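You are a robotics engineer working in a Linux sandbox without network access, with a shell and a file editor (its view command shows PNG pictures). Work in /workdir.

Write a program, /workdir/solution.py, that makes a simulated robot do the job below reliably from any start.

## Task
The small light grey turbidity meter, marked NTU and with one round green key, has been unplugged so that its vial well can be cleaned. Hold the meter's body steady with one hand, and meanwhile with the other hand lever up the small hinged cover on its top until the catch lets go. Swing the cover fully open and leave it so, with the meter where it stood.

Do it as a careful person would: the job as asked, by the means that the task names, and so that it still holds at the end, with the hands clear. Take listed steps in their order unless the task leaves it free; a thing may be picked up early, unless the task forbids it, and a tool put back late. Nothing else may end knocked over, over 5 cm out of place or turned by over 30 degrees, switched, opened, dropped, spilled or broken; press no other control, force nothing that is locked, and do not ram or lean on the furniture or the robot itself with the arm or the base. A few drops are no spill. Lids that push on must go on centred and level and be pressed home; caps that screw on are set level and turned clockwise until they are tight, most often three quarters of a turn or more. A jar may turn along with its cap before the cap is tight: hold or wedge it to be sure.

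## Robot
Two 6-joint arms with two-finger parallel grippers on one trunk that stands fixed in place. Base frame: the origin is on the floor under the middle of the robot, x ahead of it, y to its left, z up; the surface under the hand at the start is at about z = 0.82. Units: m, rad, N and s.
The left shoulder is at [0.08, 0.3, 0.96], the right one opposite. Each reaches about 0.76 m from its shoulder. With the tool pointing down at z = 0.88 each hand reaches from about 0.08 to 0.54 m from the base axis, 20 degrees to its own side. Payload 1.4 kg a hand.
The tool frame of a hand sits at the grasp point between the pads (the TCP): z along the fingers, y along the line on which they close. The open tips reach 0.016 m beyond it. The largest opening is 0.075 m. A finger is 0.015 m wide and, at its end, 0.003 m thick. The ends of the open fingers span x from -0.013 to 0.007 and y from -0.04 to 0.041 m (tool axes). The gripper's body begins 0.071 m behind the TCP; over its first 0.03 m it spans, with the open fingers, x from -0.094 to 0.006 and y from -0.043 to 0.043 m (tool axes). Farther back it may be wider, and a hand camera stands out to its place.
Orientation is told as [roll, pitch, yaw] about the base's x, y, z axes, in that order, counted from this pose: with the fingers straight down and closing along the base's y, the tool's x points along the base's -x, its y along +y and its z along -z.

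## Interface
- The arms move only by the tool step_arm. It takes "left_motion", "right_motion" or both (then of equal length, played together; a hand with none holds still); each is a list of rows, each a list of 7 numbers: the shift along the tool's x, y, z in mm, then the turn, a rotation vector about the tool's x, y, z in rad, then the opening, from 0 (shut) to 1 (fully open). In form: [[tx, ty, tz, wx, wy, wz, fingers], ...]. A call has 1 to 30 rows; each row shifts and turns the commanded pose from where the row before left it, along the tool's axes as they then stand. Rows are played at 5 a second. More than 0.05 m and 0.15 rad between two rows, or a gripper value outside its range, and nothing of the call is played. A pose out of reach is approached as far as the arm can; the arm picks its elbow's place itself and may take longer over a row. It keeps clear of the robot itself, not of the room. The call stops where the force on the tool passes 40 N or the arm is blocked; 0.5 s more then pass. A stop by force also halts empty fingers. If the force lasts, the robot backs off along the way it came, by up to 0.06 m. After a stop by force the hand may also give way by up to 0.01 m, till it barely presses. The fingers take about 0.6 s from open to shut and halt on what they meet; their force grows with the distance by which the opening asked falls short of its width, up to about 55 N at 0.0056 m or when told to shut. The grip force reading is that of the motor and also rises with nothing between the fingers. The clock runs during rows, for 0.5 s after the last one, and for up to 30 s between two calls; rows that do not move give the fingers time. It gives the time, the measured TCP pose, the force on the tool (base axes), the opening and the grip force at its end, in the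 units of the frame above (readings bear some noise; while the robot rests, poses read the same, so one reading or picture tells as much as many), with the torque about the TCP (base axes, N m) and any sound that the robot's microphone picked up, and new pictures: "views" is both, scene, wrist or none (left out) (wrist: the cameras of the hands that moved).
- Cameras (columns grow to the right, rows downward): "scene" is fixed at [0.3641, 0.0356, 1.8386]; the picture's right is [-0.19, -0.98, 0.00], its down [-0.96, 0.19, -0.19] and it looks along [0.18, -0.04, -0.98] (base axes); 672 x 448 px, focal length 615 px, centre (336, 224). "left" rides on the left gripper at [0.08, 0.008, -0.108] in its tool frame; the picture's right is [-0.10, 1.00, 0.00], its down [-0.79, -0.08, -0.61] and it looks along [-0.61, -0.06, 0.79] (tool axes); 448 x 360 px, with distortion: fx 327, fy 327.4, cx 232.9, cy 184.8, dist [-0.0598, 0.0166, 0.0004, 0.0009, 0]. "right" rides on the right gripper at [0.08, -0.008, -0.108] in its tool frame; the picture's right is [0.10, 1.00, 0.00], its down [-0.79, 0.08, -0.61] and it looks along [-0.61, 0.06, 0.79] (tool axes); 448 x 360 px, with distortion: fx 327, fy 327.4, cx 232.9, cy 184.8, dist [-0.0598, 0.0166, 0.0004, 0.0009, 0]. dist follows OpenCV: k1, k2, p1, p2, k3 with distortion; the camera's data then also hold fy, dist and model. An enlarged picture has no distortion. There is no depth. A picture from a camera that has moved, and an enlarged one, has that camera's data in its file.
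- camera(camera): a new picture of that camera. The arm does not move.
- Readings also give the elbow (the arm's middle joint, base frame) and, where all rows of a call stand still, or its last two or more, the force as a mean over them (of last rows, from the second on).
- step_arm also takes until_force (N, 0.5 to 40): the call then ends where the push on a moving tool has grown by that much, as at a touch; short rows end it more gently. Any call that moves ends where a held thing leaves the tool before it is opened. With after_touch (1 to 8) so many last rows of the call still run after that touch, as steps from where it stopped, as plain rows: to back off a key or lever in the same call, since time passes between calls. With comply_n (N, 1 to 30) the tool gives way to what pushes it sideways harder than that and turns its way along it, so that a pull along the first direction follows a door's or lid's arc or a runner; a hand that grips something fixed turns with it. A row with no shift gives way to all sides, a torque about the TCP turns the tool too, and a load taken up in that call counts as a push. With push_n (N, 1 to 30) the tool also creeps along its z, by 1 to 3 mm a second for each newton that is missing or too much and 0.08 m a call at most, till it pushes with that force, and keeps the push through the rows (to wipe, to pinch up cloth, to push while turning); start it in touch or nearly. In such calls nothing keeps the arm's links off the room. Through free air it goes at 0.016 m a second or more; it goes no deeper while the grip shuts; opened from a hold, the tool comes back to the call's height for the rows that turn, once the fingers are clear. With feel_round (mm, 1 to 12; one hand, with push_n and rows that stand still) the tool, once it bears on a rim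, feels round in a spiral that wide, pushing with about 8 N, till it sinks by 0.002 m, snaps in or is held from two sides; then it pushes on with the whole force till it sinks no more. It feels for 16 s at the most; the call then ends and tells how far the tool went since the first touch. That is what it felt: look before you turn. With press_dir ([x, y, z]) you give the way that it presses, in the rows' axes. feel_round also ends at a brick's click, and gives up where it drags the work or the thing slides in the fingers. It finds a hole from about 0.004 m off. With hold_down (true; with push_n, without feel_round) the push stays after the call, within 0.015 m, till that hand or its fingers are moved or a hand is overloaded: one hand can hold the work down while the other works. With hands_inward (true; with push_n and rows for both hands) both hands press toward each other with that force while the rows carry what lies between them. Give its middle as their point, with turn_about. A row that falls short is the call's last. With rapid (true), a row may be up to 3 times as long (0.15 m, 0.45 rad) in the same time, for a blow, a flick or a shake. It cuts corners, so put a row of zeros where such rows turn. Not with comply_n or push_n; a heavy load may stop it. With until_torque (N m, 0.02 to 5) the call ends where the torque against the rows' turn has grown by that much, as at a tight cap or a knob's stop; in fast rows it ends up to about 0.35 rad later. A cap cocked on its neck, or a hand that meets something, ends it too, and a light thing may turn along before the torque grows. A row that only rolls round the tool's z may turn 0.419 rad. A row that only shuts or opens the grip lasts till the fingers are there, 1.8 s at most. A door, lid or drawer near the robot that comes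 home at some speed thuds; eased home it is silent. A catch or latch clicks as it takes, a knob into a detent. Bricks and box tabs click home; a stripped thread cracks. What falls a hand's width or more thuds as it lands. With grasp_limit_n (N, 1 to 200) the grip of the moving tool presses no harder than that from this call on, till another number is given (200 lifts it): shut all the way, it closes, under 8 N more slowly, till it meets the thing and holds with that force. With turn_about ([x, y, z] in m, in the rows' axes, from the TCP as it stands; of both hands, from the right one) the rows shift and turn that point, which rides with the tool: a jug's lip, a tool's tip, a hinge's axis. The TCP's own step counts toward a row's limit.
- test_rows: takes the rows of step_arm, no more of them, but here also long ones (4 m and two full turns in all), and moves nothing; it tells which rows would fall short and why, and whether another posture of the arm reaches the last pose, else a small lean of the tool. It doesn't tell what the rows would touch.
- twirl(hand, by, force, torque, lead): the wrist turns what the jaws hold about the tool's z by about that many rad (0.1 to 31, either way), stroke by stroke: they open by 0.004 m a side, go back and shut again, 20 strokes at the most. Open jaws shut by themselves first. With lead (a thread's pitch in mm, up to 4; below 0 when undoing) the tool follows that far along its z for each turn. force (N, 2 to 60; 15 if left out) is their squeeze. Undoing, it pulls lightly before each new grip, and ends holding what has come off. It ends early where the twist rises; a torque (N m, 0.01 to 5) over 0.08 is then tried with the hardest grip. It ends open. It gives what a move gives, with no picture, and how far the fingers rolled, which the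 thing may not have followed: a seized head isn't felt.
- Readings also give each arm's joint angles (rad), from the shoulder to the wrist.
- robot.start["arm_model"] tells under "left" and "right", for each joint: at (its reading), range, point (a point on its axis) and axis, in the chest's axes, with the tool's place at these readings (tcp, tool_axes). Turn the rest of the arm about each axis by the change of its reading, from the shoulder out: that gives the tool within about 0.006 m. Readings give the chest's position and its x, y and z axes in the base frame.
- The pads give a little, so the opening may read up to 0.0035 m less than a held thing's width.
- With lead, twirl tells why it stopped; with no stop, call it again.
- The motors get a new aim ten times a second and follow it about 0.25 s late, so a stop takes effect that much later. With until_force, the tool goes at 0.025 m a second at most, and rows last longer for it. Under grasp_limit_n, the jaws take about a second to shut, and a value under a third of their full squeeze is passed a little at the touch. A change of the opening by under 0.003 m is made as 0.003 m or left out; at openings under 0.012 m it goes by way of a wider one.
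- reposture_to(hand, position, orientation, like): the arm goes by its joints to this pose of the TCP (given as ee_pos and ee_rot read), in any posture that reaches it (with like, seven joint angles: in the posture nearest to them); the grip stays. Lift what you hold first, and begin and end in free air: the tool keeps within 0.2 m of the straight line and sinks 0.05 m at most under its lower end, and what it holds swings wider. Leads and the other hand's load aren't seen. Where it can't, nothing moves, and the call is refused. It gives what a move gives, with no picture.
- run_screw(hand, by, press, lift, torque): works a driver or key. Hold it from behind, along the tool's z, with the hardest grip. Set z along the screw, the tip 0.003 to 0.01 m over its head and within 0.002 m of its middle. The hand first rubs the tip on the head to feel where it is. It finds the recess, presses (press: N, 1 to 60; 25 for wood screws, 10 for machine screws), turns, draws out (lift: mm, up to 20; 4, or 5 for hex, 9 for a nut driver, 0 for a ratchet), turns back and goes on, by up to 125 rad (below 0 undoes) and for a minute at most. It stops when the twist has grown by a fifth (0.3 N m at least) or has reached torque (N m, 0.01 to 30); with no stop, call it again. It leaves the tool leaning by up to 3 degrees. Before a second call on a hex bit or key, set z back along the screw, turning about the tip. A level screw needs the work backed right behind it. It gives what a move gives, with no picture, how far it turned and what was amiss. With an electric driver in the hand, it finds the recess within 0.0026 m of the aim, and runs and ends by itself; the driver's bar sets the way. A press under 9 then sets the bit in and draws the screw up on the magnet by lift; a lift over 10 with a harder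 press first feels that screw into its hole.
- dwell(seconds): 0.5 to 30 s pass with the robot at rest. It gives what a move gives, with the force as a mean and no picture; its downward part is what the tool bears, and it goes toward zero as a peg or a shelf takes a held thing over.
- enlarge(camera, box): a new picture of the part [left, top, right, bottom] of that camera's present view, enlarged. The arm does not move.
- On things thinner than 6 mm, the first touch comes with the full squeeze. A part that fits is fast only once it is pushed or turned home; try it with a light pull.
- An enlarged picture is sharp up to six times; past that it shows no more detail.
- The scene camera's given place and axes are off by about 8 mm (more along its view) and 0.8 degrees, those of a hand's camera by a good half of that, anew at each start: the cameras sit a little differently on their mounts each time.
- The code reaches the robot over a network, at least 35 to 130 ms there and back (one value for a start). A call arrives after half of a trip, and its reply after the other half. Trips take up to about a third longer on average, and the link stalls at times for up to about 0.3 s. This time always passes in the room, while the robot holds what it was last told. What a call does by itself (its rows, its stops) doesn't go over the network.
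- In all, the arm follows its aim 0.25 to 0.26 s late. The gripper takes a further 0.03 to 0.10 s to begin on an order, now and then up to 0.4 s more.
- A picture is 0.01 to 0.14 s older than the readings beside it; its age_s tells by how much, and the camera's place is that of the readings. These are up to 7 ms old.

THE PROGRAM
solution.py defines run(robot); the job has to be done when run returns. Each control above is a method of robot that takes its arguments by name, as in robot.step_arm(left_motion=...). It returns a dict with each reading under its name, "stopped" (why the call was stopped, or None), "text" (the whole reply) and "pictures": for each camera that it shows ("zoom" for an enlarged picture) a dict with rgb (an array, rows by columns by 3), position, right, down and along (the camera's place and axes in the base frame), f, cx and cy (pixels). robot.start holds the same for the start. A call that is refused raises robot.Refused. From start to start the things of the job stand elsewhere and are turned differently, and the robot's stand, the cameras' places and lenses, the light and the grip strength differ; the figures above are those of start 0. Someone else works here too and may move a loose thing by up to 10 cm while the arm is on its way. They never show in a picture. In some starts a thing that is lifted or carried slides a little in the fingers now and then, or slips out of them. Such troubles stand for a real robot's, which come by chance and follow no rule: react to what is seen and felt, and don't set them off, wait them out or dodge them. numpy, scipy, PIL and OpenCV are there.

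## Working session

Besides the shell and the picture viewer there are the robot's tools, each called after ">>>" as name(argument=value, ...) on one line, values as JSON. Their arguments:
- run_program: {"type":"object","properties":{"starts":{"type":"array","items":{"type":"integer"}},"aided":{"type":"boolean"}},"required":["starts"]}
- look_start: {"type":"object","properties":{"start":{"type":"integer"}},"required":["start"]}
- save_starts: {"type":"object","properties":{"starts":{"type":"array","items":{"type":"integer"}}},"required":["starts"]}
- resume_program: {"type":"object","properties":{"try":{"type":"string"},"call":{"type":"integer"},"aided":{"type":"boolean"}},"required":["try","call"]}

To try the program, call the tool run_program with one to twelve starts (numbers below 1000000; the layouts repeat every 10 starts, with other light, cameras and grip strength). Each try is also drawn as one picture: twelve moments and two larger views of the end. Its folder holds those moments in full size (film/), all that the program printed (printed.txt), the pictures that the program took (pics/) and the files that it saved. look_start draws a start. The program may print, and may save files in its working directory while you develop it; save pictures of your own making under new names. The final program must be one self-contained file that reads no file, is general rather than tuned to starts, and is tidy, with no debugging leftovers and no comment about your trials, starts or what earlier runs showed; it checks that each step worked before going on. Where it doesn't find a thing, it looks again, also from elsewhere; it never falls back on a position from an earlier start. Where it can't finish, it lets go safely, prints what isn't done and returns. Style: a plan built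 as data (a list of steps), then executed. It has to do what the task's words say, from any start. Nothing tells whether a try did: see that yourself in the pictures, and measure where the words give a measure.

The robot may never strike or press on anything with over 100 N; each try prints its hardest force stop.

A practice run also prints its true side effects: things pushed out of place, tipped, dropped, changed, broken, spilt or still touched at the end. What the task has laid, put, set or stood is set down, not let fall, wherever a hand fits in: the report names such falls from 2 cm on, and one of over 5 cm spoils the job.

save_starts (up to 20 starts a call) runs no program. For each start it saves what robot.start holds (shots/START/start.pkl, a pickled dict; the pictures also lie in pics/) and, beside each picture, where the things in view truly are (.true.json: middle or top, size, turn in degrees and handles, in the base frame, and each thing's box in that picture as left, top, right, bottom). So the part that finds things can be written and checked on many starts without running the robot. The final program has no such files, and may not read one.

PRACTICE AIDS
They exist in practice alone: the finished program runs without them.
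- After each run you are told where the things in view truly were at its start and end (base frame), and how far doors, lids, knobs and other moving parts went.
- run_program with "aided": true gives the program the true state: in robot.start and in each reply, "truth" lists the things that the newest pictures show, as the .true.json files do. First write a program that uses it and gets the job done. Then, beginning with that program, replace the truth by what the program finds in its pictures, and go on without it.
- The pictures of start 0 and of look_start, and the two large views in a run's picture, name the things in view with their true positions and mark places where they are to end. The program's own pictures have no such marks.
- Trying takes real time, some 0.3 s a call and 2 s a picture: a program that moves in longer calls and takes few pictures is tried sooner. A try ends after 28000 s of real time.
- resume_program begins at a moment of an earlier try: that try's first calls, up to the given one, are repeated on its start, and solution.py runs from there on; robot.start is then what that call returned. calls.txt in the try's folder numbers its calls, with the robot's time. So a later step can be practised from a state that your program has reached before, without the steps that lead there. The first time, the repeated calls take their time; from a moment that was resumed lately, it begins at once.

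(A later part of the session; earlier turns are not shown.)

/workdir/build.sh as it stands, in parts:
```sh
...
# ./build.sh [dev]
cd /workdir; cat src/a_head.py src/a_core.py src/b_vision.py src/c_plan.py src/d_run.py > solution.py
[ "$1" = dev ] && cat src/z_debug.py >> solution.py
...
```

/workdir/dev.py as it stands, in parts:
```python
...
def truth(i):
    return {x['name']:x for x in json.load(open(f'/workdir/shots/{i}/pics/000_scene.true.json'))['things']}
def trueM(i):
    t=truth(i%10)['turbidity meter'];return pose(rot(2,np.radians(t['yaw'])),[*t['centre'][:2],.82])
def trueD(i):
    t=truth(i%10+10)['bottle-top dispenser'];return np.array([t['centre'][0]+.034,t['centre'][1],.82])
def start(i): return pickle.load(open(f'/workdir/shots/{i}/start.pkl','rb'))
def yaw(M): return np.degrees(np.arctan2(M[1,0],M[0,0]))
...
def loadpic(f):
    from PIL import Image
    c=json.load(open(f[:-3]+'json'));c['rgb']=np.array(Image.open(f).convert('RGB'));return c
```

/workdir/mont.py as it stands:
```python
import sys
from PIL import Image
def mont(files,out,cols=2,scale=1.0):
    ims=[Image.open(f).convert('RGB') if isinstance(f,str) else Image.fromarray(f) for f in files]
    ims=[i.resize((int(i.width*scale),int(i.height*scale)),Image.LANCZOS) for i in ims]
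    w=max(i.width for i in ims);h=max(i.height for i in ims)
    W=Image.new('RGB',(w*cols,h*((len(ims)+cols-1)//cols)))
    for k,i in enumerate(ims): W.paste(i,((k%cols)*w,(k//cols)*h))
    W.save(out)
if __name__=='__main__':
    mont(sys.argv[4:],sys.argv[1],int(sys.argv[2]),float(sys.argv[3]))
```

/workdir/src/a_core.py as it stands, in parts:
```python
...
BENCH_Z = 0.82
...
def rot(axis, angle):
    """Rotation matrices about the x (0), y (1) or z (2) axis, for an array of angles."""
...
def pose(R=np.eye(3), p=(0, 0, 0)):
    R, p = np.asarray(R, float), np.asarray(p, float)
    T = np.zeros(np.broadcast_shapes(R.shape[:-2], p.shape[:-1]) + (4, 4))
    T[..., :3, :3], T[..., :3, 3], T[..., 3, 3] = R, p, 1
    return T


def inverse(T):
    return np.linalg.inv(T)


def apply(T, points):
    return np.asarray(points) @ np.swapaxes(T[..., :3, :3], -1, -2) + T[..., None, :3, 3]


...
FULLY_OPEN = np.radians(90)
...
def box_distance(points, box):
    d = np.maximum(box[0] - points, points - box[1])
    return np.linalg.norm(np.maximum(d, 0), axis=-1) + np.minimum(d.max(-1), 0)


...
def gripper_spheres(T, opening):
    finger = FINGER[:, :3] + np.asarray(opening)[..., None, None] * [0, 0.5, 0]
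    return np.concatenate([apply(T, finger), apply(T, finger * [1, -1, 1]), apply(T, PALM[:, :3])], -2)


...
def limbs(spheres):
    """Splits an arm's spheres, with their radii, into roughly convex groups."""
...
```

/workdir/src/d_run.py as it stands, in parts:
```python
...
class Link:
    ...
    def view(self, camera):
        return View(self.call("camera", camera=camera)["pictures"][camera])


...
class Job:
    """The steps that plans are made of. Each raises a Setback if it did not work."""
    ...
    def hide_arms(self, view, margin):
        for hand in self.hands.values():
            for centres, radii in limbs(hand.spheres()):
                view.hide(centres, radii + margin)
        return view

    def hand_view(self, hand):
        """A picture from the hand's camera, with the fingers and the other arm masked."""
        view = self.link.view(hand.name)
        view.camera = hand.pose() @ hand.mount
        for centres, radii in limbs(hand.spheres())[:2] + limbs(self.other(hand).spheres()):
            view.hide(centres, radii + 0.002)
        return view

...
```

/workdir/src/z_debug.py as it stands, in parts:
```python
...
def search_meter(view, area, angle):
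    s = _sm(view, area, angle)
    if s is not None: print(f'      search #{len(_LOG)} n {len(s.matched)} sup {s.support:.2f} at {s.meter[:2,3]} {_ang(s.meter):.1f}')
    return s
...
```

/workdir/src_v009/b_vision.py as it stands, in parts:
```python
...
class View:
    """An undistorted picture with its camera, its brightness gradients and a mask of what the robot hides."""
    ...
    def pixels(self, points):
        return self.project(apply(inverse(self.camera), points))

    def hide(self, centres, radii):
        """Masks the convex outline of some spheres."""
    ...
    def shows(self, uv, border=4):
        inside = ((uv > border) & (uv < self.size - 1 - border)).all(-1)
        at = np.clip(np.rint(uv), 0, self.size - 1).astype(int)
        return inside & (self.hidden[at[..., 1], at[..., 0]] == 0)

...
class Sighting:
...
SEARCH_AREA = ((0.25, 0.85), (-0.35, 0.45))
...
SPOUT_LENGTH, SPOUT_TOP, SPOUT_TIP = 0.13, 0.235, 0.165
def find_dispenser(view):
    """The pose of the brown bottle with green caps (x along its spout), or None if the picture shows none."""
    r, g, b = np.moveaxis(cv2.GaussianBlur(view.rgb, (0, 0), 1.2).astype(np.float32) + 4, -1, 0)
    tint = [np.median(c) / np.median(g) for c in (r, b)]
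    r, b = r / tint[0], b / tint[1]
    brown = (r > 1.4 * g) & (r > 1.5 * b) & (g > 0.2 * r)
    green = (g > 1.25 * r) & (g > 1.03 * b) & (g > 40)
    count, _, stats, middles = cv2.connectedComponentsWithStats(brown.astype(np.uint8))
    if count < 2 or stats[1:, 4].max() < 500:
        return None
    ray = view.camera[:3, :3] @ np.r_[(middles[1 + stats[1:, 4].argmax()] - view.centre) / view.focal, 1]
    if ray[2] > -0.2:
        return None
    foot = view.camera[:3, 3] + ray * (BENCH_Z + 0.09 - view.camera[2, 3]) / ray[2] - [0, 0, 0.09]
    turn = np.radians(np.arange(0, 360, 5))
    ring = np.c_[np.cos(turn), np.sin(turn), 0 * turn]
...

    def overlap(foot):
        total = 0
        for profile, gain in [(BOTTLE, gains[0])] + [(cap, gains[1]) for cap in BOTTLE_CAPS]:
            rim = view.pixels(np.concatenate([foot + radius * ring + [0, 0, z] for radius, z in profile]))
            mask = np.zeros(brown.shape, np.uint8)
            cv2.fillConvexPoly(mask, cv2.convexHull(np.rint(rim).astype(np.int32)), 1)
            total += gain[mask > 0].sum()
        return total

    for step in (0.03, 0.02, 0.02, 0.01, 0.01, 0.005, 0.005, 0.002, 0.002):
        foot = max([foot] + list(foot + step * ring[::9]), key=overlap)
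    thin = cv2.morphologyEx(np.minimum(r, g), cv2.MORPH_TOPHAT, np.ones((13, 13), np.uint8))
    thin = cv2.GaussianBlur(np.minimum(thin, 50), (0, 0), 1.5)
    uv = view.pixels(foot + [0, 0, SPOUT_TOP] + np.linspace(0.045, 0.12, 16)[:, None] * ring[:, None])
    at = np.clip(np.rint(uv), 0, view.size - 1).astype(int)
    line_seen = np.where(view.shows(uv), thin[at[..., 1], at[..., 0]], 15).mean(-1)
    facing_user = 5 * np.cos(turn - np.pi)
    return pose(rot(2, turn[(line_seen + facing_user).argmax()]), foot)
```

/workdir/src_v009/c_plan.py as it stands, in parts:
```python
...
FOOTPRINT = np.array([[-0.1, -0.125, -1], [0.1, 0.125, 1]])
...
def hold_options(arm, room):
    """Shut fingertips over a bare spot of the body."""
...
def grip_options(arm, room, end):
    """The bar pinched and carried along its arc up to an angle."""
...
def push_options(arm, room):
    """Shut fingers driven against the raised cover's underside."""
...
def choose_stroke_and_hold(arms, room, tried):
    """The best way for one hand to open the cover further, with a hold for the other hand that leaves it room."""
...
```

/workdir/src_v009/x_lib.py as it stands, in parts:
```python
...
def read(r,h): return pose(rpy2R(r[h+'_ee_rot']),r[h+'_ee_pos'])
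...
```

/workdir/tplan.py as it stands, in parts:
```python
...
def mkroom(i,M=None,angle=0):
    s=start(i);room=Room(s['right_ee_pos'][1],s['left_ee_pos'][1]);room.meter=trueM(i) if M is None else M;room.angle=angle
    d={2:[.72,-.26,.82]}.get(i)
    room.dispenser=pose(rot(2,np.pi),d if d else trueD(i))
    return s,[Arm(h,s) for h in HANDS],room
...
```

View /workdir/runs/011_start9/film.png

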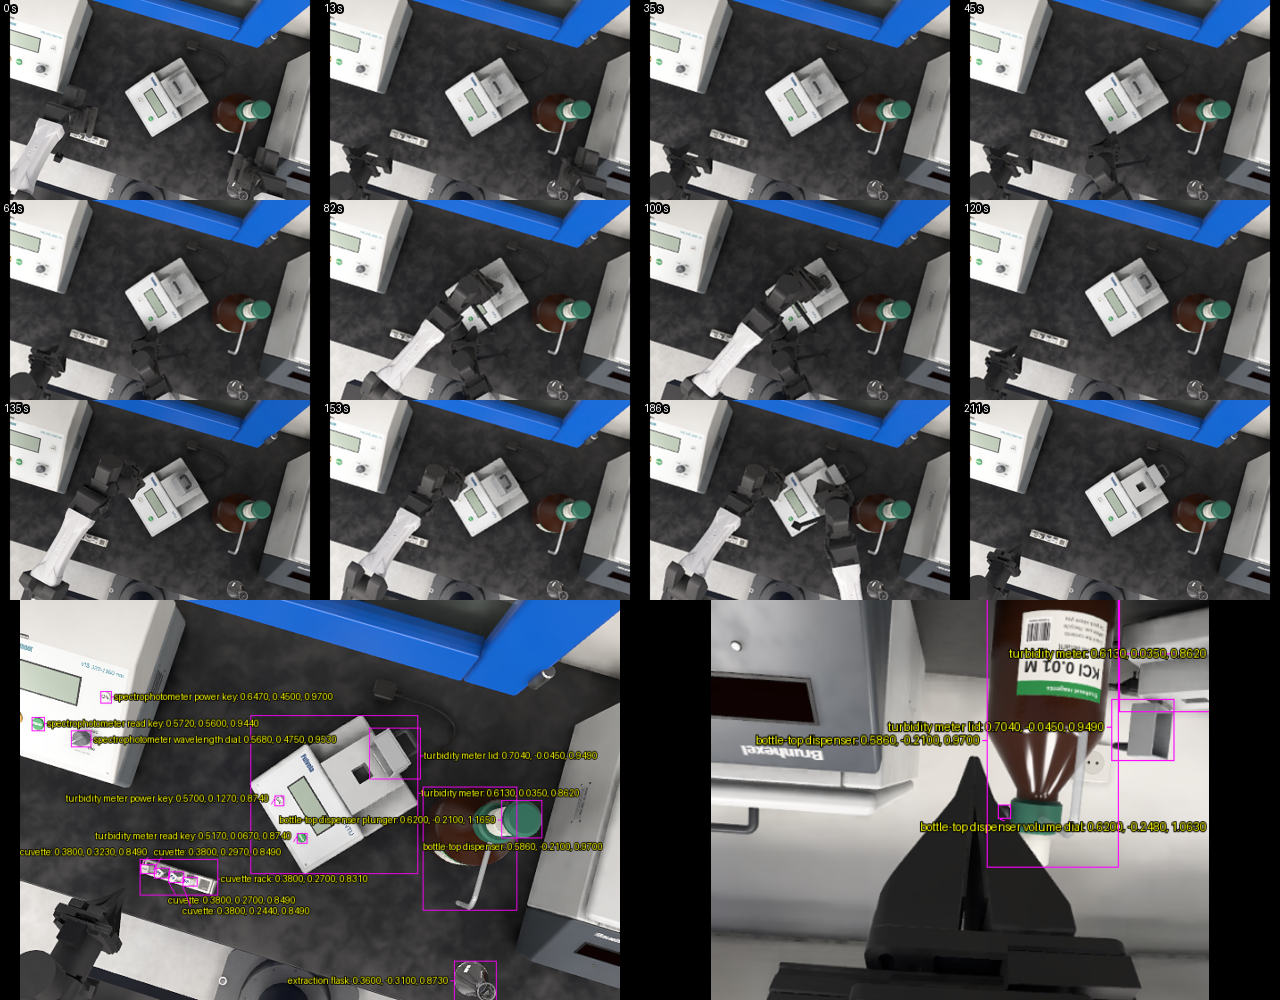

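```bash
cd /workdir && python - <<'EOF'
from dev import *
for i in range(10):
    s=start(i);t=truth(i);M=trueM(i)
    try: D=trueD(i)
    except Exception: D=np.array([.72,-.26,.82])
    print(i,'hands',s['left_ee_pos'],s['right_ee_pos'],'disp',D[:2],'meter',M[:2,3],round(yaw(M)),'rel',(M[:3,3]-D)[:2], 'chest',s['chest position'])
EOF
```

```text
0 hands [0.3973, 0.2975, 0.8866] [0.3988, -0.3016, 0.8853] disp [ 0.57 -0.26] meter [ 0.599 -0.018] -10 rel [0.029 0.242] chest [0.0002, -0.0, 0.9599]
1 hands [0.3982, 0.2988, 0.886] [0.3973, -0.3026, 0.8855] disp [ 0.57 -0.26] meter [ 0.536 -0.005] -87 rel [-0.034  0.255] chest [-0.0, 0.0002, 0.9601]
2 hands [0.3963, 0.3028, 0.8949] [0.3052, -0.3001, 0.8845] disp [ 0.72 -0.26] meter [ 0.475 -0.004] -94 rel [-0.245  0.256] chest [0.0001, 0.0001, 0.9601]
3 hands [0.3975, 0.3003, 0.8863] [0.398, -0.2977, 0.8854] disp [ 0.57 -0.21] meter [0.503 0.051] 23 rel [-0.067  0.261] chest [-0.0001, -0.0001, 0.9601]
4 hands [0.3987, 0.2975, 0.8867] [0.3883, -0.2243, 0.8858] disp [ 0.57 -0.16] meter [0.535 0.152] 147 rel [-0.035  0.312] chest [-0.0002, -0.0, 0.9602]
5 hands [0.3996, 0.3007, 0.8858] [0.3899, -0.2239, 0.8856] disp [ 0.62 -0.16] meter [0.503 0.069] -170 rel [-0.117  0.229] chest [0.0001, -0.0, 0.9599]
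6 hands [0.3936, 0.2987, 0.8903] [0.3975, -0.3015, 0.886] disp [ 0.57 -0.26] meter [0.532 0.083] -96 rel [-0.038  0.343] chest [0.0002, 0.0001, 0.96]
7 hands [0.3969, 0.3009, 0.8861] [0.3983, -0.3021, 0.8851] disp [ 0.572 -0.258] meter [0.572 0.044] 74 rel [-0.     0.302] chest [-0.0, -0.0001, 0.96]
8 hands [0.3988, 0.297, 0.8868] [0.3894, -0.2241, 0.8857] disp [ 0.62 -0.16] meter [0.618 0.143] 146 rel [-0.002  0.303] chest [0.0001, -0.0001, 0.96]
9 hands [0.3994, 0.3007, 0.8869] [0.398, -0.3006, 0.8857] disp [ 0.62 -0.21] meter [0.613 0.035] -131 rel [-0.007  0.245] chest [-0.0001, 0.0002, 0.96]
```

```bash
cd /workdir && cat > tcov.py <<'EOF'
import os; os.environ['OMP_NUM_THREADS']='1'; os.environ['OPENBLAS_NUM_THREADS']='1'
from tplan import *
from multiprocessing import Pool
def case(k,extra):
    rng=np.random.default_rng(k)
    i=int(rng.integers(10));s,arms,room=mkroom(i)
    while True:
        p=np.array([rng.uniform(.46,.63),room.dispenser[1,3]+rng.uniform(.225,.35),.82])
        if extra:
            a=rng.uniform(0,7);p[:2]+=rng.uniform(.04,.1)*np.array([np.cos(a),np.sin(a)])
        M=pose(rot(2,rng.uniform(0,2*np.pi)),p)
        if box_distance(apply(inverse(M),[room.dispenser[:3,3]]),FOOTPRINT)[0]>.085: break
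    room.meter=M;return i,arms,room
def one(a):
    k,extra=a;i,arms,room=case(k,extra);t=time.time();out=[];cost=0
    for _ in range(4):
        r=choose_stroke_and_hold(arms,room,[])
        if r is None: out.append('NONE');break
        out.append(f'{r[0].kind[0]}{r[0].hand[0]}{np.degrees(r[0].end):.0f}({r[0].cost:.1f},{r[1].cost:.1f})')
        if r[0].end>=FULLY_OPEN: break
        room.angle=r[0].end-np.radians(4)
    return k,i,room.meter[:2,3].round(3),round(yaw(room.meter)),out,time.time()-t
if __name__=='__main__':
    extra=int(sys.argv[1]);ks=range(int(sys.argv[2]),int(sys.argv[3])) if sys.argv[2]!='k' else map(int,sys.argv[3:])
    with Pool(2) as P: R=P.map(one,[(k,extra) for k in ks],1)
    pickle.dump(R,open(f'cov{extra}.pkl','wb'))
    bad=[r for r in R if 'NONE' in r[4]]
    for r in (R if sys.argv[2]=='k' else bad): print(*r[:5])
    print(len(bad),'of',len(R),'fail; single',sum(len(r[4])==1 and r[4][0]!='NONE' for r in R),'mean t',np.mean([r[5] for r in R]))
EOF
time python tcov.py 0 0 120
```

```text
0 of 120 fail; single 67 mean t 6.957195536295573
real	7m3.618s
user	12m48.935s
sys	0m54.209s
```

```bash
cd /workdir && time python tcov.py 1 200 320
```

```text
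211 1 [0.676 0.088] -116 ['NONE']
226 8 [0.647 0.149] 39 ['gl35(3.5,1.0)', 'NONE']
273 1 [0.695 0.032] -67 ['NONE']
275 2 [ 0.685 -0.004] -73 ['NONE']
315 6 [ 0.654 -0.084] -105 ['gr35(8.2,2.1)', 'NONE']
5 of 120 fail; single 56 mean t 6.211851529280344
real	6m15.516s
user	11m24.021s
sys	0m51.768s
```

```bash
cd /workdir && cat > tdiag.py <<'EOF'
from tcov import *
import dev
def counts(arms,room):
    o=[]
    for a in arms:
        o.append((a.name,[len(grip_options(a,room,e)) if e>room.angle+.1 else '-' for e in np.radians([90,65,48,35,27])],len(push_options(a,room)) if room.angle>.3 else '-',len(hold_options(a,room))))
    return o
def f(a):
    k,ang=a
    i,arms,room=case(k,1);room.angle=np.radians(ang);out=[f'{k} {room.meter[:2,3]} {yaw(room.meter):.0f} {ang}']
    out.append(f'   base {counts(arms,room)}')
    dev.JOINT_MARGIN=.0; out.append(f'   jm0  {counts(arms,room)}');dev.JOINT_MARGIN=.1
    d,s=room.dispenser,room.sides
    room.dispenser=None; out.append(f'   nodi {counts(arms,room)}');room.dispenser=d
    room.sides=[b+[5,0,0] for b in s]; out.append(f'   nosi {counts(arms,room)}')
    return '\n'.join(out)
if __name__=='__main__':
    with Pool(2) as P: print('\n'.join(P.map(f,[(211,0),(226,0),(226,31),(273,0),(275,0),(315,31)],1)))
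EOF
time python tdiag.py
```

```text
211 [0.676 0.088] -116 0
   base [('left', [0, 0, 0, 0, 6], '-', 200), ('right', [0, 0, 0, 0, 0], '-', 107)]
   jm0  [('left', [0, 0, 0, 0, 8], '-', 200), ('right', [0, 0, 0, 0, 0], '-', 121)]
   nodi [('left', [0, 0, 0, 0, 6], '-', 200), ('right', [0, 0, 0, 0, 0], '-', 108)]
   nosi [('left', [0, 0, 0, 0, 6], '-', 200), ('right', [0, 0, 0, 0, 0], '-', 107)]
226 [0.647 0.149] 39 0
   base [('left', [15, 15, 15, 15, 15], '-', 68), ('right', [0, 0, 0, 0, 0], '-', 33)]
   jm0  [('left', [15, 15, 15, 15, 15], '-', 68), ('right', [0, 0, 0, 0, 0], '-', 40)]
   nodi [('left', [15, 15, 15, 15, 15], '-', 68), ('right', [0, 0, 0, 0, 0], '-', 51)]
   nosi [('left', [15, 15, 15, 15, 15], '-', 68), ('right', [0, 0, 0, 0, 0], '-', 33)]
226 [0.647 0.149] 39 31
   base [('left', [15, 15, 15, '-', '-'], 0, 67), ('right', [0, 0, 0, '-', '-'], 0, 33)]
   jm0  [('left', [15, 15, 15, '-', '-'], 0, 67), ('right', [0, 0, 0, '-', '-'], 0, 40)]
   nodi [('left', [15, 15, 15, '-', '-'], 0, 67), ('right', [0, 0, 0, '-', '-'], 0, 51)]
   nosi [('left', [15, 15, 15, '-', '-'], 0, 67), ('right', [0, 0, 0, '-', '-'], 0, 33)]
273 [0.695 0.032] -67 0
   base [('left', [0, 0, 0, 0, 0], '-', 200), ('right', [0, 0, 0, 0, 0], '-', 129)]
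   jm0  [('left', [0, 0, 0, 0, 0], '-', 200), ('right', [0, 0, 0, 0, 0], '-', 148)]
   nodi [('left', [0, 0, 0, 0, 0], '-', 200), ('right', [0, 0, 0, 0, 0], '-', 187)]
   nosi [('left', [0, 0, 0, 0, 0], '-', 200), ('right', [0, 0, 0, 0, 0], '-', 129)]
275 [ 0.685 -0.004] -73 0
   base [('left', [0, 0, 0, 0, 0], '-', 200), ('right', [0, 0, 0, 0, 0], '-', 200)]
   jm0  [('left', [0, 0, 0, 0, 0], '-', 200), ('right', [0, 0, 0, 0, 0], '-', 200)]
   nodi [('left', [0, 0, 0, 0, 0], '-', 200), ('right', [0, 0, 0, 0, 0], '-', 200)]
   nosi [('left', [0, 0, 0, 0, 0], '-', 200), ('right', [0, 0, 0, 0, 0], '-', 200)]
315 [ 0.654 -0.084] -105 31
   base [('left', [0, 0, 0, '-', '-'], 0, 200), ('right', [0, 0, 0, '-', '-'], 1, 190)]
   jm0  [('left', [0, 0, 0, '-', '-'], 0, 200), ('right', [0, 0, 0, '-', '-'], 1, 200)]
   nodi [('left', [0, 0, 0, '-', '-'], 0, 200), ('right', [0, 0, 0, '-', '-'], 13, 200)]
   nosi [('left', [0, 0, 0, '-', '-'], 0, 200), ('right', [0, 0, 0, '-', '-'], 1, 190)]
real	0m29.409s
user	0m51.267s
sys	0m6.416s
```

```bash
cd /workdir && ls runs/010_start2/pics runs/011_start0/pics | head -40; python mont.py /tmp/m.png 3 0.64 shots/2/pics/000_scene.png shots/12/pics/000_scene.png runs/010_start12/film/03*.png shots/2/pics/000_right.png shots/12/pics/000_right.png shots/0/pics/000_right.png
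```

```text
runs/010_start2/pics:
000_left.json
000_left.png
000_right.json
000_right.png
000_scene.json
000_scene.png
001_scene.json
001_scene.png

runs/011_start0/pics:
000_left.json
000_left.png
000_right.json
000_right.png
000_scene.json
000_scene.png
001_scene.json
001_scene.png
006_left.json
006_left.png
014_right.json
014_right.png
015_scene.json
015_scene.png
016_zoom.json
016_zoom.png
020_scene.json
020_scene.png
021_right.json
021_right.png
028_scene.json
028_scene.png
029_right.json
029_right.png
039_left.json
039_left.png
044_left.json
044_left.png
053_left.json
```

View /tmp/m.png

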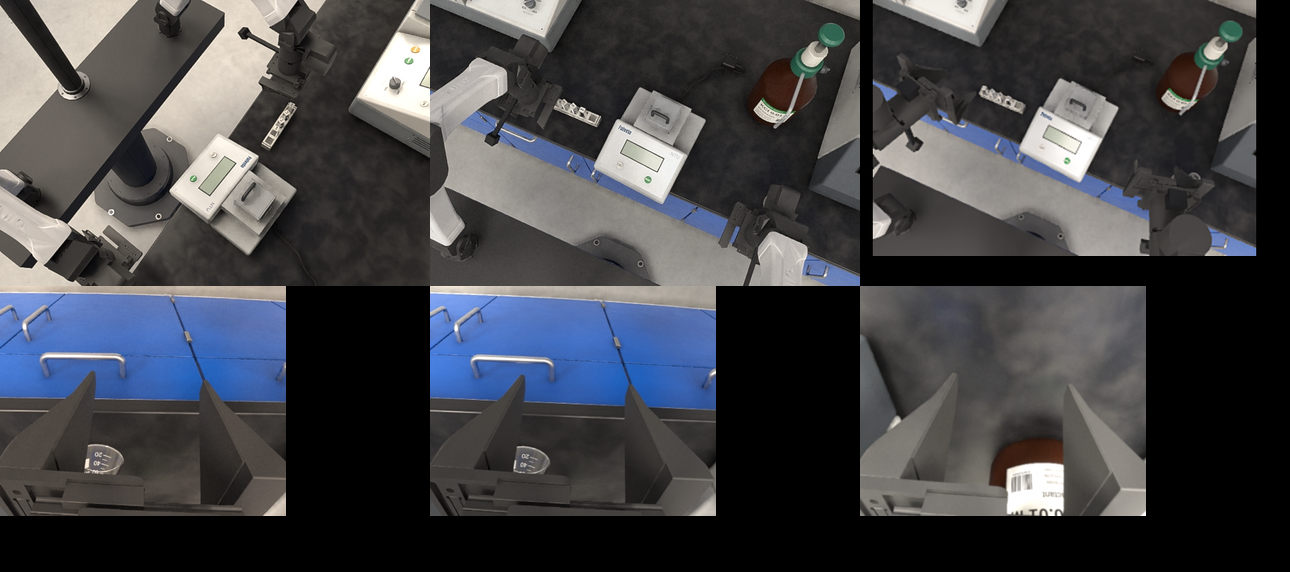

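>>> save_starts(starts=[100,101,102,103,104,105,106,107,108,109,110,111,112,113,114,115,116,117,118,119])

```text
shots/100: start.pkl, pics/000_scene.true.json, pics/000_right.true.json, pics/000_left.true.json
shots/101: start.pkl, pics/000_scene.true.json, pics/000_right.true.json, pics/000_left.true.json
shots/102: start.pkl, pics/000_scene.true.json, pics/000_right.true.json, pics/000_left.true.json
shots/103: start.pkl, pics/000_scene.true.json, pics/000_right.true.json, pics/000_left.true.json
shots/104: start.pkl, pics/000_scene.true.json, pics/000_right.true.json, pics/000_left.true.json
shots/105: start.pkl, pics/000_scene.true.json, pics/000_right.true.json, pics/000_left.true.json
shots/106: start.pkl, pics/000_scene.true.json, pics/000_right.true.json, pics/000_left.true.json
shots/107: start.pkl, pics/000_scene.true.json, pics/000_right.true.json, pics/000_left.true.json
shots/108: start.pkl, pics/000_scene.true.json, pics/000_right.true.json, pics/000_left.true.json
shots/109: start.pkl, pics/000_scene.true.json, pics/000_right.true.json, pics/000_left.true.json
shots/110: start.pkl, pics/000_scene.true.json, pics/000_right.true.json, pics/000_left.true.json
shots/111: start.pkl, pics/000_scene.true.json, pics/000_right.true.json, pics/000_left.true.json
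shots/112: start.pkl, pics/000_scene.true.json, pics/000_right.true.json, pics/000_left.true.json
shots/113: start.pkl, pics/000_scene.true.json, pics/000_right.true.json, pics/000_left.true.json
shots/114: start.pkl, pics/000_scene.true.json, pics/000_right.true.json, pics/000_left.true.json
shots/115: start.pkl, pics/000_scene.true.json, pics/000_right.true.json, pics/000_left.true.json
shots/116: start.pkl, pics/000_scene.true.json, pics/000_right.true.json, pics/000_left.true.json
shots/117: start.pkl, pics/000_scene.true.json, pics/000_right.true.json, pics/000_left.true.json
shots/118: start.pkl, pics/000_scene.true.json, pics/000_right.true.json, pics/000_left.true.json
shots/119: start.pkl, pics/000_scene.true.json, pics/000_right.true.json, pics/000_left.true.json
```

>>> save_starts(starts=[120,121,122,123,124,125,126,127,128,129,130,131,132,133,134,135,136,137,138,139])

```text
shots/120: start.pkl, pics/000_scene.true.json, pics/000_right.true.json, pics/000_left.true.json
shots/121: start.pkl, pics/000_scene.true.json, pics/000_right.true.json, pics/000_left.true.json
shots/122: start.pkl, pics/000_scene.true.json, pics/000_right.true.json, pics/000_left.true.json
shots/123: start.pkl, pics/000_scene.true.json, pics/000_right.true.json, pics/000_left.true.json
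shots/124: start.pkl, pics/000_scene.true.json, pics/000_right.true.json, pics/000_left.true.json
shots/125: start.pkl, pics/000_scene.true.json, pics/000_right.true.json, pics/000_left.true.json
shots/126: start.pkl, pics/000_scene.true.json, pics/000_right.true.json, pics/000_left.true.json
shots/127: start.pkl, pics/000_scene.true.json, pics/000_right.true.json, pics/000_left.true.json
shots/128: start.pkl, pics/000_scene.true.json, pics/000_right.true.json, pics/000_left.true.json
shots/129: start.pkl, pics/000_scene.true.json, pics/000_right.true.json, pics/000_left.true.json
shots/130: start.pkl, pics/000_scene.true.json, pics/000_right.true.json, pics/000_left.true.json
shots/131: start.pkl, pics/000_scene.true.json, pics/000_right.true.json, pics/000_left.true.json
shots/132: start.pkl, pics/000_scene.true.json, pics/000_right.true.json, pics/000_left.true.json
shots/133: start.pkl, pics/000_scene.true.json, pics/000_right.true.json, pics/000_left.true.json
shots/134: start.pkl, pics/000_scene.true.json, pics/000_right.true.json, pics/000_left.true.json
shots/135: start.pkl, pics/000_scene.true.json, pics/000_right.true.json, pics/000_left.true.json
shots/136: start.pkl, pics/000_scene.true.json, pics/000_right.true.json, pics/000_left.true.json
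shots/137: start.pkl, pics/000_scene.true.json, pics/000_right.true.json, pics/000_left.true.json
shots/138: start.pkl, pics/000_scene.true.json, pics/000_right.true.json, pics/000_left.true.json
shots/139: start.pkl, pics/000_scene.true.json, pics/000_right.true.json, pics/000_left.true.json
```

```bash
cd /workdir && cat >> dev.py <<'EOF'
DISP={0:(.57,-.26),1:(.57,-.26),2:(.72,-.26),3:(.57,-.21),4:(.57,-.16),5:(.62,-.16),6:(.57,-.26),7:(.57,-.26),8:(.62,-.16),9:(.62,-.21)}
def trueD(i): return np.array([*DISP[i%10],.82])
class FakeRobot:
    def __init__(self,i): self.start=start(i)
ALL=list(range(20))+list(range(100,140))
EOF
cat > tvis.py <<'EOF'
import os; os.environ['OMP_NUM_THREADS']='1'; os.environ['OPENBLAS_NUM_THREADS']='1'
from dev import *
from multiprocessing import Pool
def one(i):
    job=Job(FakeRobot(i));s=job.link.readings
    v=job.hide_arms(View(s['pictures']['scene']),0.0);D=find_dispenser(v)
    v=job.hide_arms(View(s['pictures']['scene']),0.005);b=search_meter(v,SEARCH_AREA,0.0);M=trueM(i)
    t=truth(i).get('turbidity meter')
    uv=v.pixels(trueD(i)+np.array([[0,0,.07],[0,0,.35]]))
    return f"{i} meter {((b.meter-M)[:2,3]*1000).round(0)} {(yaw(b.meter)-yaw(M)+180)%360-180:.1f} n {len(b.matched)} sup {b.support:.2f} | disp {None if D is None else (((D[:3,3]-trueD(i))[:2]*1000).round(0),round((yaw(D))%360-180))} uv {uv.round(0).ravel()} cam {v.camera[:3,3].round(2)} f {v.focal[0]:.0f}"
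if __name__=='__main__':
    with Pool(2) as P: print('\n'.join(P.map(one,range(100,140),1)))
EOF
python tvis.py
```

```text
100 meter [ 20. -10.] 0.4 n 689 sup 0.85 | disp (array([ 25., -19.]), 0) uv [432.  98. 468.  -5.] cam [0.28 0.1  1.81] f 615
101 meter [11. -7.] -0.5 n 583 sup 0.90 | disp (array([ 13., -10.]), -5) uv [498. 321. 566. 334.] cam [ 0.43 -0.05  1.84] f 615
102 meter [ 6. -1.] -0.5 n 668 sup 0.85 | disp (array([11., -8.]), 0) uv [323.  38. 318. -88.] cam [0.22 0.14 1.82] f 615
103 meter [14.  4.] -0.2 n 712 sup 0.80 | disp (array([11.,  2.]), 0) uv [514. 243. 585. 184.] cam [ 0.25 -0.08  1.81] f 615
104 meter [-0.  1.] 0.6 n 679 sup 0.76 | disp (array([ 2., -2.]), 0) uv [455. 133. 499.  45.] cam [0.22 0.08 1.84] f 615
105 meter [12.  0.] -0.4 n 726 sup 0.82 | disp (array([17.,  3.]), 0) uv [524. 227. 602. 143.] cam [ 0.23 -0.14  1.75] f 615
106 meter [-3.  1.] -0.3 n 672 sup 0.86 | disp (array([4., 5.]), 0) uv [467. 462. 524. 447.] cam [ 0.38 -0.25  1.8 ] f 615
107 meter [-4.  1.] -1.4 n 658 sup 0.86 | disp (array([-8., -5.]), 0) uv [434. 420. 475. 508.] cam [0.42 0.06 1.84] f 615
108 meter [ -9. -11.] -0.1 n 727 sup 0.82 | disp (array([  3., -16.]), 0) uv [504. 277. 570. 234.] cam [ 0.29 -0.09  1.82] f 555
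109 meter [-5.  5.] -0.7 n 681 sup 0.83 | disp (array([-3.,  2.]), 0) uv [452. 342. 499. 339.] cam [ 0.47 -0.11  1.86] f 615
110 meter [  7. -12.] -0.2 n 673 sup 0.77 | disp (array([ 14., -15.]), 0) uv [481. 273. 519. 234.] cam [ 0.16 -0.15  2.14] f 615
111 meter [ 4. 11.] -1.2 n 649 sup 0.86 | disp (array([6., 9.]), -5) uv [431. 381. 472. 421.] cam [ 0.47 -0.09  1.84] f 615
112 meter [-4. -4.] 0.1 n 667 sup 0.81 | disp (array([ 1., -0.]), -10) uv [544. 453. 635. 462.] cam [ 0.42 -0.23  1.82] f 615
113 meter [-3. -6.] 1.0 n 593 sup 0.86 | disp None uv [314. 500. 304. 531.] cam [ 0.55 -0.12  1.82] f 615
114 meter [ 6. -6.] -0.3 n 731 sup 0.82 | disp (array([16., -3.]), 0) uv [498. 297. 561. 259.] cam [ 0.28 -0.11  1.84] f 602
115 meter [12.  7.] 0.2 n 681 sup 0.83 | disp (array([18.,  6.]), 0) uv [471. 114. 528.  27.] cam [0.3  0.03 1.79] f 615
116 meter [3. 0.] -1.3 n 677 sup 0.83 | disp (array([3., 6.]), 0) uv [391. 492. 416. 526.] cam [ 0.49 -0.16  1.83] f 615
117 meter [-5.  1.] -0.2 n 657 sup 0.88 | disp (array([-3., -1.]), 5) uv [151. 128.  75.  72.] cam [0.45 0.1  1.83] f 585
118 meter [-14.   6.] -0.8 n 582 sup 0.88 | disp (array([-21.,   2.]), 0) uv [209. 384. 157. 429.] cam [0.56 0.1  1.87] f 615
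119 meter [-3.  0.] 0.2 n 726 sup 0.83 | disp (array([3., 8.]), 0) uv [401. 389. 428. 355.] cam [ 0.51 -0.31  1.81] f 615
120 meter [ 7. -5.] -0.3 n 629 sup 0.86 | disp (array([13., -7.]), -5) uv [416. 425. 451. 441.] cam [ 0.46 -0.19  1.83] f 615
121 meter [-14.  -2.] -1.0 n 593 sup 0.87 | disp (array([-14.,  -7.]), -5) uv [546. 338. 633. 330.] cam [ 0.34 -0.04  1.83] f 615
122 meter [ 3. -2.] -0.8 n 648 sup 0.86 | disp (array([  1., -13.]), 0) uv [168. 196. 127. 137.] cam [0.57 0.34 2.14] f 615
123 meter [10.  2.] 0.7 n 726 sup 0.81 | disp (array([18., -4.]), 0) uv [412.  87. 439. -37.] cam [0.16 0.16 1.77] f 615
124 meter [-1. 22.] -0.7 n 661 sup 0.83 | disp (array([ 1., 19.]), 0) uv [525. 267. 600. 260.] cam [0.35 0.07 1.86] f 571
125 meter [ 2. 10.] 0.6 n 688 sup 0.81 | disp (array([9., 7.]), 0) uv [439. 116. 479.  12.] cam [0.25 0.07 1.78] f 615
126 meter [-6. -1.] -0.5 n 649 sup 0.91 | disp (array([-4., -5.]), 0) uv [327.  93. 324. -10.] cam [0.46 0.18 1.82] f 615
127 meter [16.  4.] 0.2 n 726 sup 0.80 | disp (array([20.,  3.]), 0) uv [524. 214. 599. 147.] cam [ 0.25 -0.05  1.81] f 615
128 meter [-3.  7.] -0.4 n 646 sup 0.86 | disp (array([-4., -1.]), -5) uv [405.  67. 432.  -6.] cam [0.49 0.13 1.87] f 615
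129 meter [-8. 12.] -1.0 n 613 sup 0.91 | disp (array([-13.,   6.]), 0) uv [460. 147. 508.  86.] cam [0.51 0.1  1.86] f 615
130 meter [ 1. -3.] -0.9 n 666 sup 0.85 | disp (array([-1., -8.]), -5) uv [460. 378. 512. 421.] cam [ 0.46 -0.03  1.86] f 615
131 meter [6. 6.] -0.4 n 669 sup 0.82 | disp (array([7., 9.]), 0) uv [493. 317. 558. 285.] cam [ 0.29 -0.19  1.8 ] f 530
132 meter [11.  5.] -0.5 n 672 sup 0.85 | disp (array([29.,  7.]), 0) uv [576. 395. 676. 356.] cam [ 0.36 -0.31  1.79] f 615
133 meter [ 3. -2.] 0.3 n 722 sup 0.82 | disp (array([ 5., -4.]), 0) uv [496. 227. 557. 147.] cam [ 0.2  -0.08  1.79] f 615
134 meter [ 6. -4.] -0.7 n 726 sup 0.84 | disp (array([ 9., -4.]), 0) uv [499. 294. 564. 248.] cam [ 0.26 -0.13  1.83] f 610
135 meter [3. 9.] 0.8 n 630 sup 0.87 | disp (array([10.,  8.]), 0) uv [320.  77. 313. -39.] cam [0.31 0.18 1.78] f 615
136 meter [  1. -10.] -0.4 n 669 sup 0.81 | disp (array([  9., -15.]), 0) uv [508. 307. 580. 277.] cam [ 0.29 -0.11  1.81] f 538
137 meter [12. -7.] -0.5 n 661 sup 0.86 | disp (array([ 26., -22.]), 0) uv [437.  60. 477. -49.] cam [0.28 0.11 1.81] f 615
138 meter [-1. 14.] -0.4 n 727 sup 0.80 | disp (array([-3., 17.]), 0) uv [473. 265. 508. 226.] cam [ 0.2  -0.16  2.15] f 615
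139 meter [7. 4.] -0.2 n 630 sup 0.87 | disp (array([14., -1.]), 0) uv [484. 191. 541. 140.] cam [0.44 0.05 1.86] f 615
```

```bash
cd /workdir && python mont.py /tmp/m.png 5 0.55 shots/10[0-9]/pics/000_right.png runs/011_start*/pics/01[0-4]_right.png runs/009_start[15]/pics/01[0-4]_right.png
```

```text
(no output)
```

View /tmp/m.png

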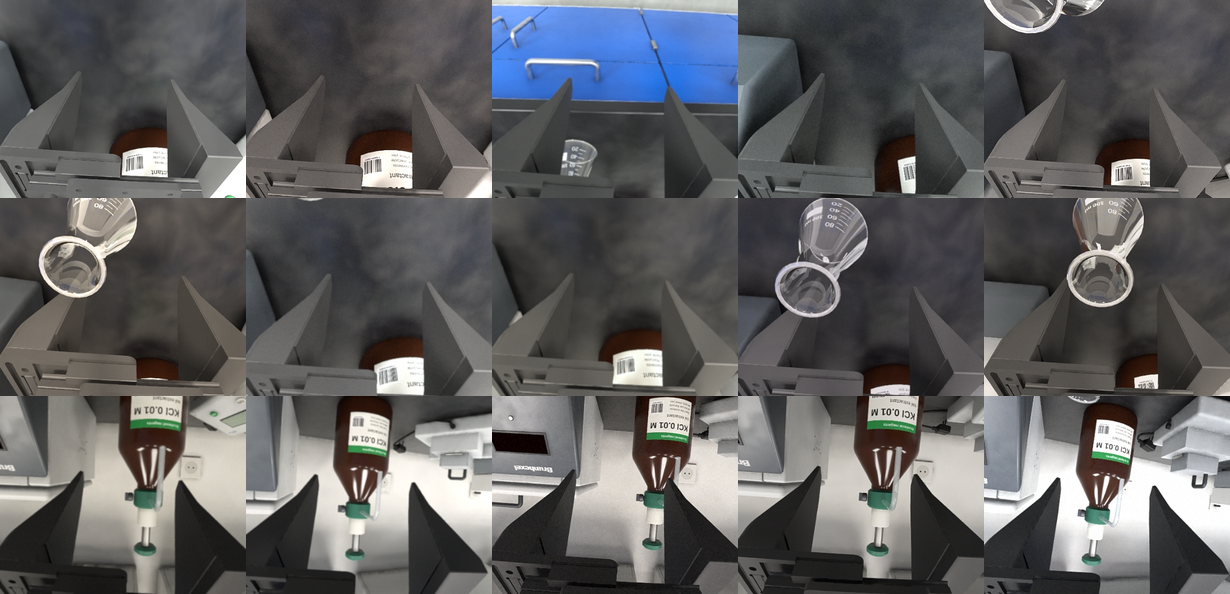

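```bash
cd /workdir && python - <<'EOF'
p='src/b_vision.py';s=open(p).read()
a=s.index("    count, _, stats, middles = cv2.connected");b=s.index("    def overlap(foot):")
s=s[:a]+'''    count, blobs, stats, middles = cv2.connectedComponentsWithStats((brown & (view.hidden == 0)).astype(np.uint8))
    if count < 2 or stats[1:, 4].max() < 400:
        return None
    largest = 1 + stats[1:, 4].argmax()
    glass = np.zeros(brown.shape, np.uint8)
    cv2.fillConvexPoly(glass, cv2.convexHull(cv2.findNonZero((blobs == largest).astype(np.uint8))), 1)
    maybe_label = g > 0.6 * np.percentile(g, 99)
    gains = [np.where(view.hidden > 0, 0, gain) for gain in (
        np.where(brown | (glass > 0), 1, np.where(maybe_label, -0.1, -0.5)), np.where(green, 2, -0.8))]
    turn = np.radians(np.arange(0, 360, 5))
    ring = np.c_[np.cos(turn), np.sin(turn), 0 * turn]

'''+s[b:]
s=s.replace('''    for step in (0.03, 0.02, 0.02, 0.01, 0.01, 0.005, 0.005, 0.002, 0.002):
''','''    ray = view.camera[:3, :3] @ np.r_[(middles[largest] - view.centre) / view.focal, 1]
    on_ray = view.camera[:3, 3] + np.arange(0.15, 1.5, 0.02)[:, None] * ray
    feet = [np.r_[point[:2], BENCH_Z] for point in on_ray if -0.08 < point[2] - BENCH_Z < 0.2]
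    if not feet:
        return None
    foot = max(feet, key=overlap)
    for step in (0.03, 0.02, 0.02, 0.01, 0.01, 0.005, 0.005, 0.002, 0.002):
''')
open(p,'w').write(s)
EOF
cat > tdisp.py <<'EOF'
import os; os.environ['OMP_NUM_THREADS']='1'; os.environ['OPENBLAS_NUM_THREADS']='1'
from dev import *
from multiprocessing import Pool
def fmt(D,i): return None if D is None else (*((D[:3,3]-trueD(i))[:2]*1000).round(0).astype(int).tolist(),round((yaw(D))%360-180))
def one(i):
    job=Job(FakeRobot(i));s=job.link.readings
    v=job.hide_arms(View(s['pictures']['scene']),0.0);D=find_dispenser(v);o=[]
    job.link.view=lambda c:View(s['pictures'][c])
    for h in job.hands.values(): o.append(find_dispenser(job.hand_view(h)))
    return f"{i} scene {fmt(D,i)} L {fmt(o[0],i)} R {fmt(o[1],i)}"
if __name__=='__main__':
    with Pool(2) as P: R=P.map(one,ALL,1)
    R.sort(key=lambda r:int(r.split()[0])%10)
    for k in range(0,60,2): print(f'{R[k]:70s}{R[k+1]}')
EOF
python tdisp.py
```

```text
0 scene (3, -14, -5) L None R (-11, 17, 0)                            10 scene (1, -23, 0) L None R (-1, 11, 0)
100 scene (25, -20, 0) L None R (-31, 23, 0)                          110 scene (13, -15, 0) L None R (-8, 13, 0)
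120 scene (13, -7, -5) L None R (-15, 19, 0)                          130 scene (-1, -7, -5) L None R (-6, 9, 0)
1 scene (7, -8, 0) L None R (-19, 6, 0)                               11 scene (2, 3, 5) L None R (-2, 4, 0)
101 scene (12, -11, -5) L None R (-12, 0, 0)                          111 scene (6, 10, -5) L None R (-8, 1, 0)
121 scene (-13, -7, -5) L None R (-38, 39, 0)                         131 scene (8, 9, 0) L None R (-3, 6, 0)
2 scene None L None R None                                            12 scene (9, 25, 0) L None R (-307, -32, 0)
102 scene (9, -7, 0) L None R (-290, -29, 0)                          112 scene (4, 0, -10) L None R (-307, -34, 0)
122 scene (0, -15, 0) L None R None                                   132 scene (29, 7, 0) L None R None
3 scene (3, -5, 0) L None R (-19, 6, 0)                               13 scene (-3, -3, 0) L None R (-6, 3, 0)
103 scene (12, 1, 0) L None R (-11, 6, 0)                             113 scene None L None R (-2, 6, 0)
123 scene (17, -4, 0) L None R (-8, 5, 0)                             133 scene (2, -5, 0) L None R (-2, 8, 0)
4 scene (9, -19, 0) L None R (-8, 3, 0)                               14 scene (4, -3, 5) L None R (-3, -4, 0)
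104 scene (2, -3, 0) L None R (-11, 0, 0)                             114 scene (16, -3, 0) L None R (-5, 0, 0)
124 scene (1, 20, 0) L None R (-1, -1, 0)                             134 scene (9, -4, 0) L None R (-3, 0, 0)
5 scene (13, 13, 0) L None R (16, -5, 0)                              15 scene (9, 1, 0) L None R (3, -7, 0)
105 scene (17, 3, 0) L None R (-31, 41, 0)                            115 scene (18, 6, 0) L None R (-53, 70, 0)
125 scene (6, 9, 0) L None R (-11, 21, 0)                             135 scene (9, 10, 0) L None R (9, 4, 0)
6 scene (5, 3, 0) L None R (10, 18, 0)                                16 scene (2, 7, 0) L None R (9, 22, 0)
106 scene (4, 4, 0) L None R (4, 23, 0)                               116 scene (2, 6, 0) L None R (8, 19, 0)
126 scene (-3, -5, 0) L None R (3, 14, 0)                             136 scene (9, -15, 0) L None R (9, 14, 0)
7 scene (5, -4, 0) L None R (-5, 10, 0)                               17 scene (19, -5, 0) L None R (-10, 13, 0)
107 scene (-9, -1, 0) L None R (-12, 9, 0)                            117 scene (-3, -1, 5) L None R (-11, 7, 0)
127 scene (20, 3, 0) L None R (0, 14, 0)                              137 scene (24, -21, 0) L None R (2, 10, 0)
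8 scene (-3, 1, 0) L None R (12, -3, 0)                               18 scene (19, 15, 0) L None R (14, 13, 0)
108 scene (3, -16, 0) L None R (8, 19, 0)                             118 scene (-23, 7, 0) L None R (4, 17, 0)
128 scene (-4, -1, -5) L None R (7, 19, 0)                            138 scene (-3, 17, 0) L None R (5, 20, 0)
9 scene (-6, -11, 0) L None R (-17, 11, 0)                            19 scene (-10, 4, 0) L None R (-10, 10, 0)
109 scene (-3, 2, 0) L None R (-11, 9, 0)                             119 scene (2, 8, 0) L None R (-13, 7, 0)
129 scene (-15, 10, 5) L None R (-8, 0, 0)                            139 scene (14, -1, 0) L None R (-20, 4, 0)
```

```bash
cd /workdir && python - <<'EOF'
p='src/b_vision.py';s=open(p).read()
s=s.replace("tint = [np.median(c) / np.median(g) for c in (r, b)]","greyish = (np.abs(r / g - 1) < 0.35) & (np.abs(b / g - 1) < 0.35)\n    tint = [np.median((c / g)[greyish]) for c in (r, b)]")
open(p,'w').write(s)
EOF
python tdisp.py | awk '{print}' | sed -n '1,9p;16,18p'
cat > tdisp2.py <<'EOF'
from tdisp import *
for f in sorted(glob.glob('runs/0[01][1789]_start*/pics/01[0-4]_right.png')+glob.glob('runs/0[01][1789]_start*/pics/00[4-7]_left.png')):
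    i=int(f.split('start')[1].split('/')[0]);h=f.split('_')[-1][:-4];job=Job(FakeRobot(i));v=View(loadpic(f))
    T=v.camera@inverse(job.hands[h].mount);S=np.r_[gripper_spheres(T,.075),np.zeros((9,3))]
    for c,r in limbs(S)[:2]: v.hide(c,r+.002)
    print(f,fmt(find_dispenser(v),i))
EOF
python tdisp2.py
```

```text
0 scene (3, -14, -5) L None R (-9, 16, 0)                             10 scene (0, -23, 0) L None R (-1, 12, 0)
100 scene (25, -19, 0) L None R (-31, 23, 0)                          110 scene (15, -16, 0) L None R (-8, 13, 0)
120 scene (12, -6, -5) L None R (-15, 19, 0)                          130 scene (0, -7, -5) L None R (-7, 10, 0)
1 scene (6, -6, 0) L None R (-19, 6, 0)                               11 scene (4, 0, 0) L None R (-2, 4, 0)
101 scene (12, -10, 0) L None R (-12, 0, 0)                           111 scene (5, 9, -5) L None R (-8, 1, 0)
121 scene (-14, -8, -5) L None R (-38, 39, 0)                         131 scene (7, 7, 0) L None R (-3, 6, 0)
2 scene None L None R None                                            12 scene (8, 26, 5) L None R None
102 scene (9, -7, 0) L None R None                                    112 scene (4, -1, -10) L None R None
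122 scene (1, -16, 0) L None R None                                   132 scene (29, 7, 0) L None R None
5 scene (13, 13, 0) L None R (16, -5, 0)                              15 scene (9, 1, 0) L None R (3, -7, 0)
105 scene (17, 3, 0) L None R (-31, 41, 0)                            115 scene (18, 6, 0) L None R (-53, 70, 0)
125 scene (4, 10, 0) L None R (-11, 21, 0)                            135 scene (9, 10, 0) L None R (8, 7, 0)
runs/007_start13/pics/004_left.png None
runs/007_start13/pics/007_left.png None
runs/008_start3/pics/006_left.png None
runs/008_start3/pics/014_right.png (45, 14, 0)
runs/009_start1/pics/006_left.png None
runs/009_start1/pics/014_right.png (53, 4, -55)
runs/009_start5/pics/006_left.png None
runs/009_start5/pics/014_right.png (-42, -20, -170)
runs/009_start8/pics/006_left.png None
runs/009_start8/pics/014_right.png (-44, -30, -170)
runs/009_start9/pics/006_left.png None
runs/009_start9/pics/014_right.png (15, 12, 5)
runs/011_start0/pics/006_left.png None
runs/011_start0/pics/014_right.png (42, 15, -25)
runs/011_start8/pics/006_left.png None
runs/011_start8/pics/014_right.png (-39, -29, -170)
runs/011_start9/pics/006_left.png None
runs/011_start9/pics/014_right.png (36, 15, 0)
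```

```bash
cd /workdir && python - <<'EOF'
p='src/b_vision.py';s=open(p).read()
a=s.index("    for step in (0.03, 0.02, 0.02")
s=s[:a]+'''    level = view.camera[2, 2] > -0.4  # a level view tells little of the spout, and its tilt shows as a height
    moves = np.r_[ring[::9], [[0, 0, 1], [0, 0, -1]]] if level else ring[::9]
    for step in np.repeat([0.02, 0.01, 0.005, 0.002], 4):
        foot = max([foot, *(foot + step * moves)], key=overlap)
    foot[2] = BENCH_Z
    thin = cv2.morphologyEx(np.minimum(r, g), cv2.MORPH_TOPHAT, np.ones((13, 13), np.uint8))
    thin = cv2.GaussianBlur(np.minimum(thin, 50), (0, 0), 1.5)
    uv = view.pixels(foot + [0, 0, SPOUT_TOP] + np.linspace(0.045, 0.12, 16)[:, None] * ring[:, None])
    at = np.clip(np.rint(uv), 0, view.size - 1).astype(int)
    line_seen = np.where(view.shows(uv) & ~level, thin[at[..., 1], at[..., 0]], 15).mean(-1)
    facing_user = 5 * np.cos(turn - np.pi)
    return pose(rot(2, turn[(line_seen + facing_user).argmax()]), foot)
'''
open(p,'w').write(s)
EOF
python tdisp2.py | grep right; python tdisp.py | sed -n '1,9p;16,18p'
```

```text
runs/008_start3/pics/014_right.png (49, 15, 0)
runs/009_start1/pics/014_right.png (53, 4, 0)
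runs/009_start5/pics/014_right.png (-18, -13, 0)
runs/009_start8/pics/014_right.png (-10, -21, 0)
runs/009_start9/pics/014_right.png (13, 14, 0)
runs/011_start0/pics/014_right.png (48, 17, 0)
runs/011_start8/pics/014_right.png (-7, -17, 0)
runs/011_start9/pics/014_right.png (34, 13, 0)
0 scene (3, -14, -5) L None R (-10, 16, 0)                            10 scene (0, -23, 0) L None R (-1, 12, 0)
100 scene (25, -19, 0) L None R (-31, 23, 0)                          110 scene (15, -16, 0) L None R (-8, 14, 0)
120 scene (12, -6, -5) L None R (-14, 18, 0)                          130 scene (-1, -7, -5) L None R (-6, 9, 0)
1 scene (6, -6, 0) L None R (-19, 6, 0)                               11 scene (4, 0, 0) L None R (-2, 4, 0)
101 scene (12, -10, 0) L None R (-11, 0, 0)                           111 scene (5, 9, -5) L None R (-8, 2, 0)
121 scene (-14, -8, -5) L None R (-38, 39, 0)                         131 scene (8, 9, 0) L None R (-1, 6, 0)
2 scene None L None R None                                            12 scene (8, 26, 5) L None R None
102 scene (9, -7, 0) L None R None                                    112 scene (3, 0, -10) L None R None
122 scene (1, -16, 0) L None R None                                   132 scene (28, 6, 0) L None R None
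5 scene (15, 13, 0) L None R (16, -7, 0)                              15 scene (9, 1, 0) L None R (3, -7, 0)
105 scene (16, 2, 0) L None R (-31, 41, 0)                            115 scene (20, 5, 0) L None R (-57, 73, 0)
125 scene (4, 10, 0) L None R (-11, 21, 0)                            135 scene (9, 10, 0) L None R (8, 7, 0)
```

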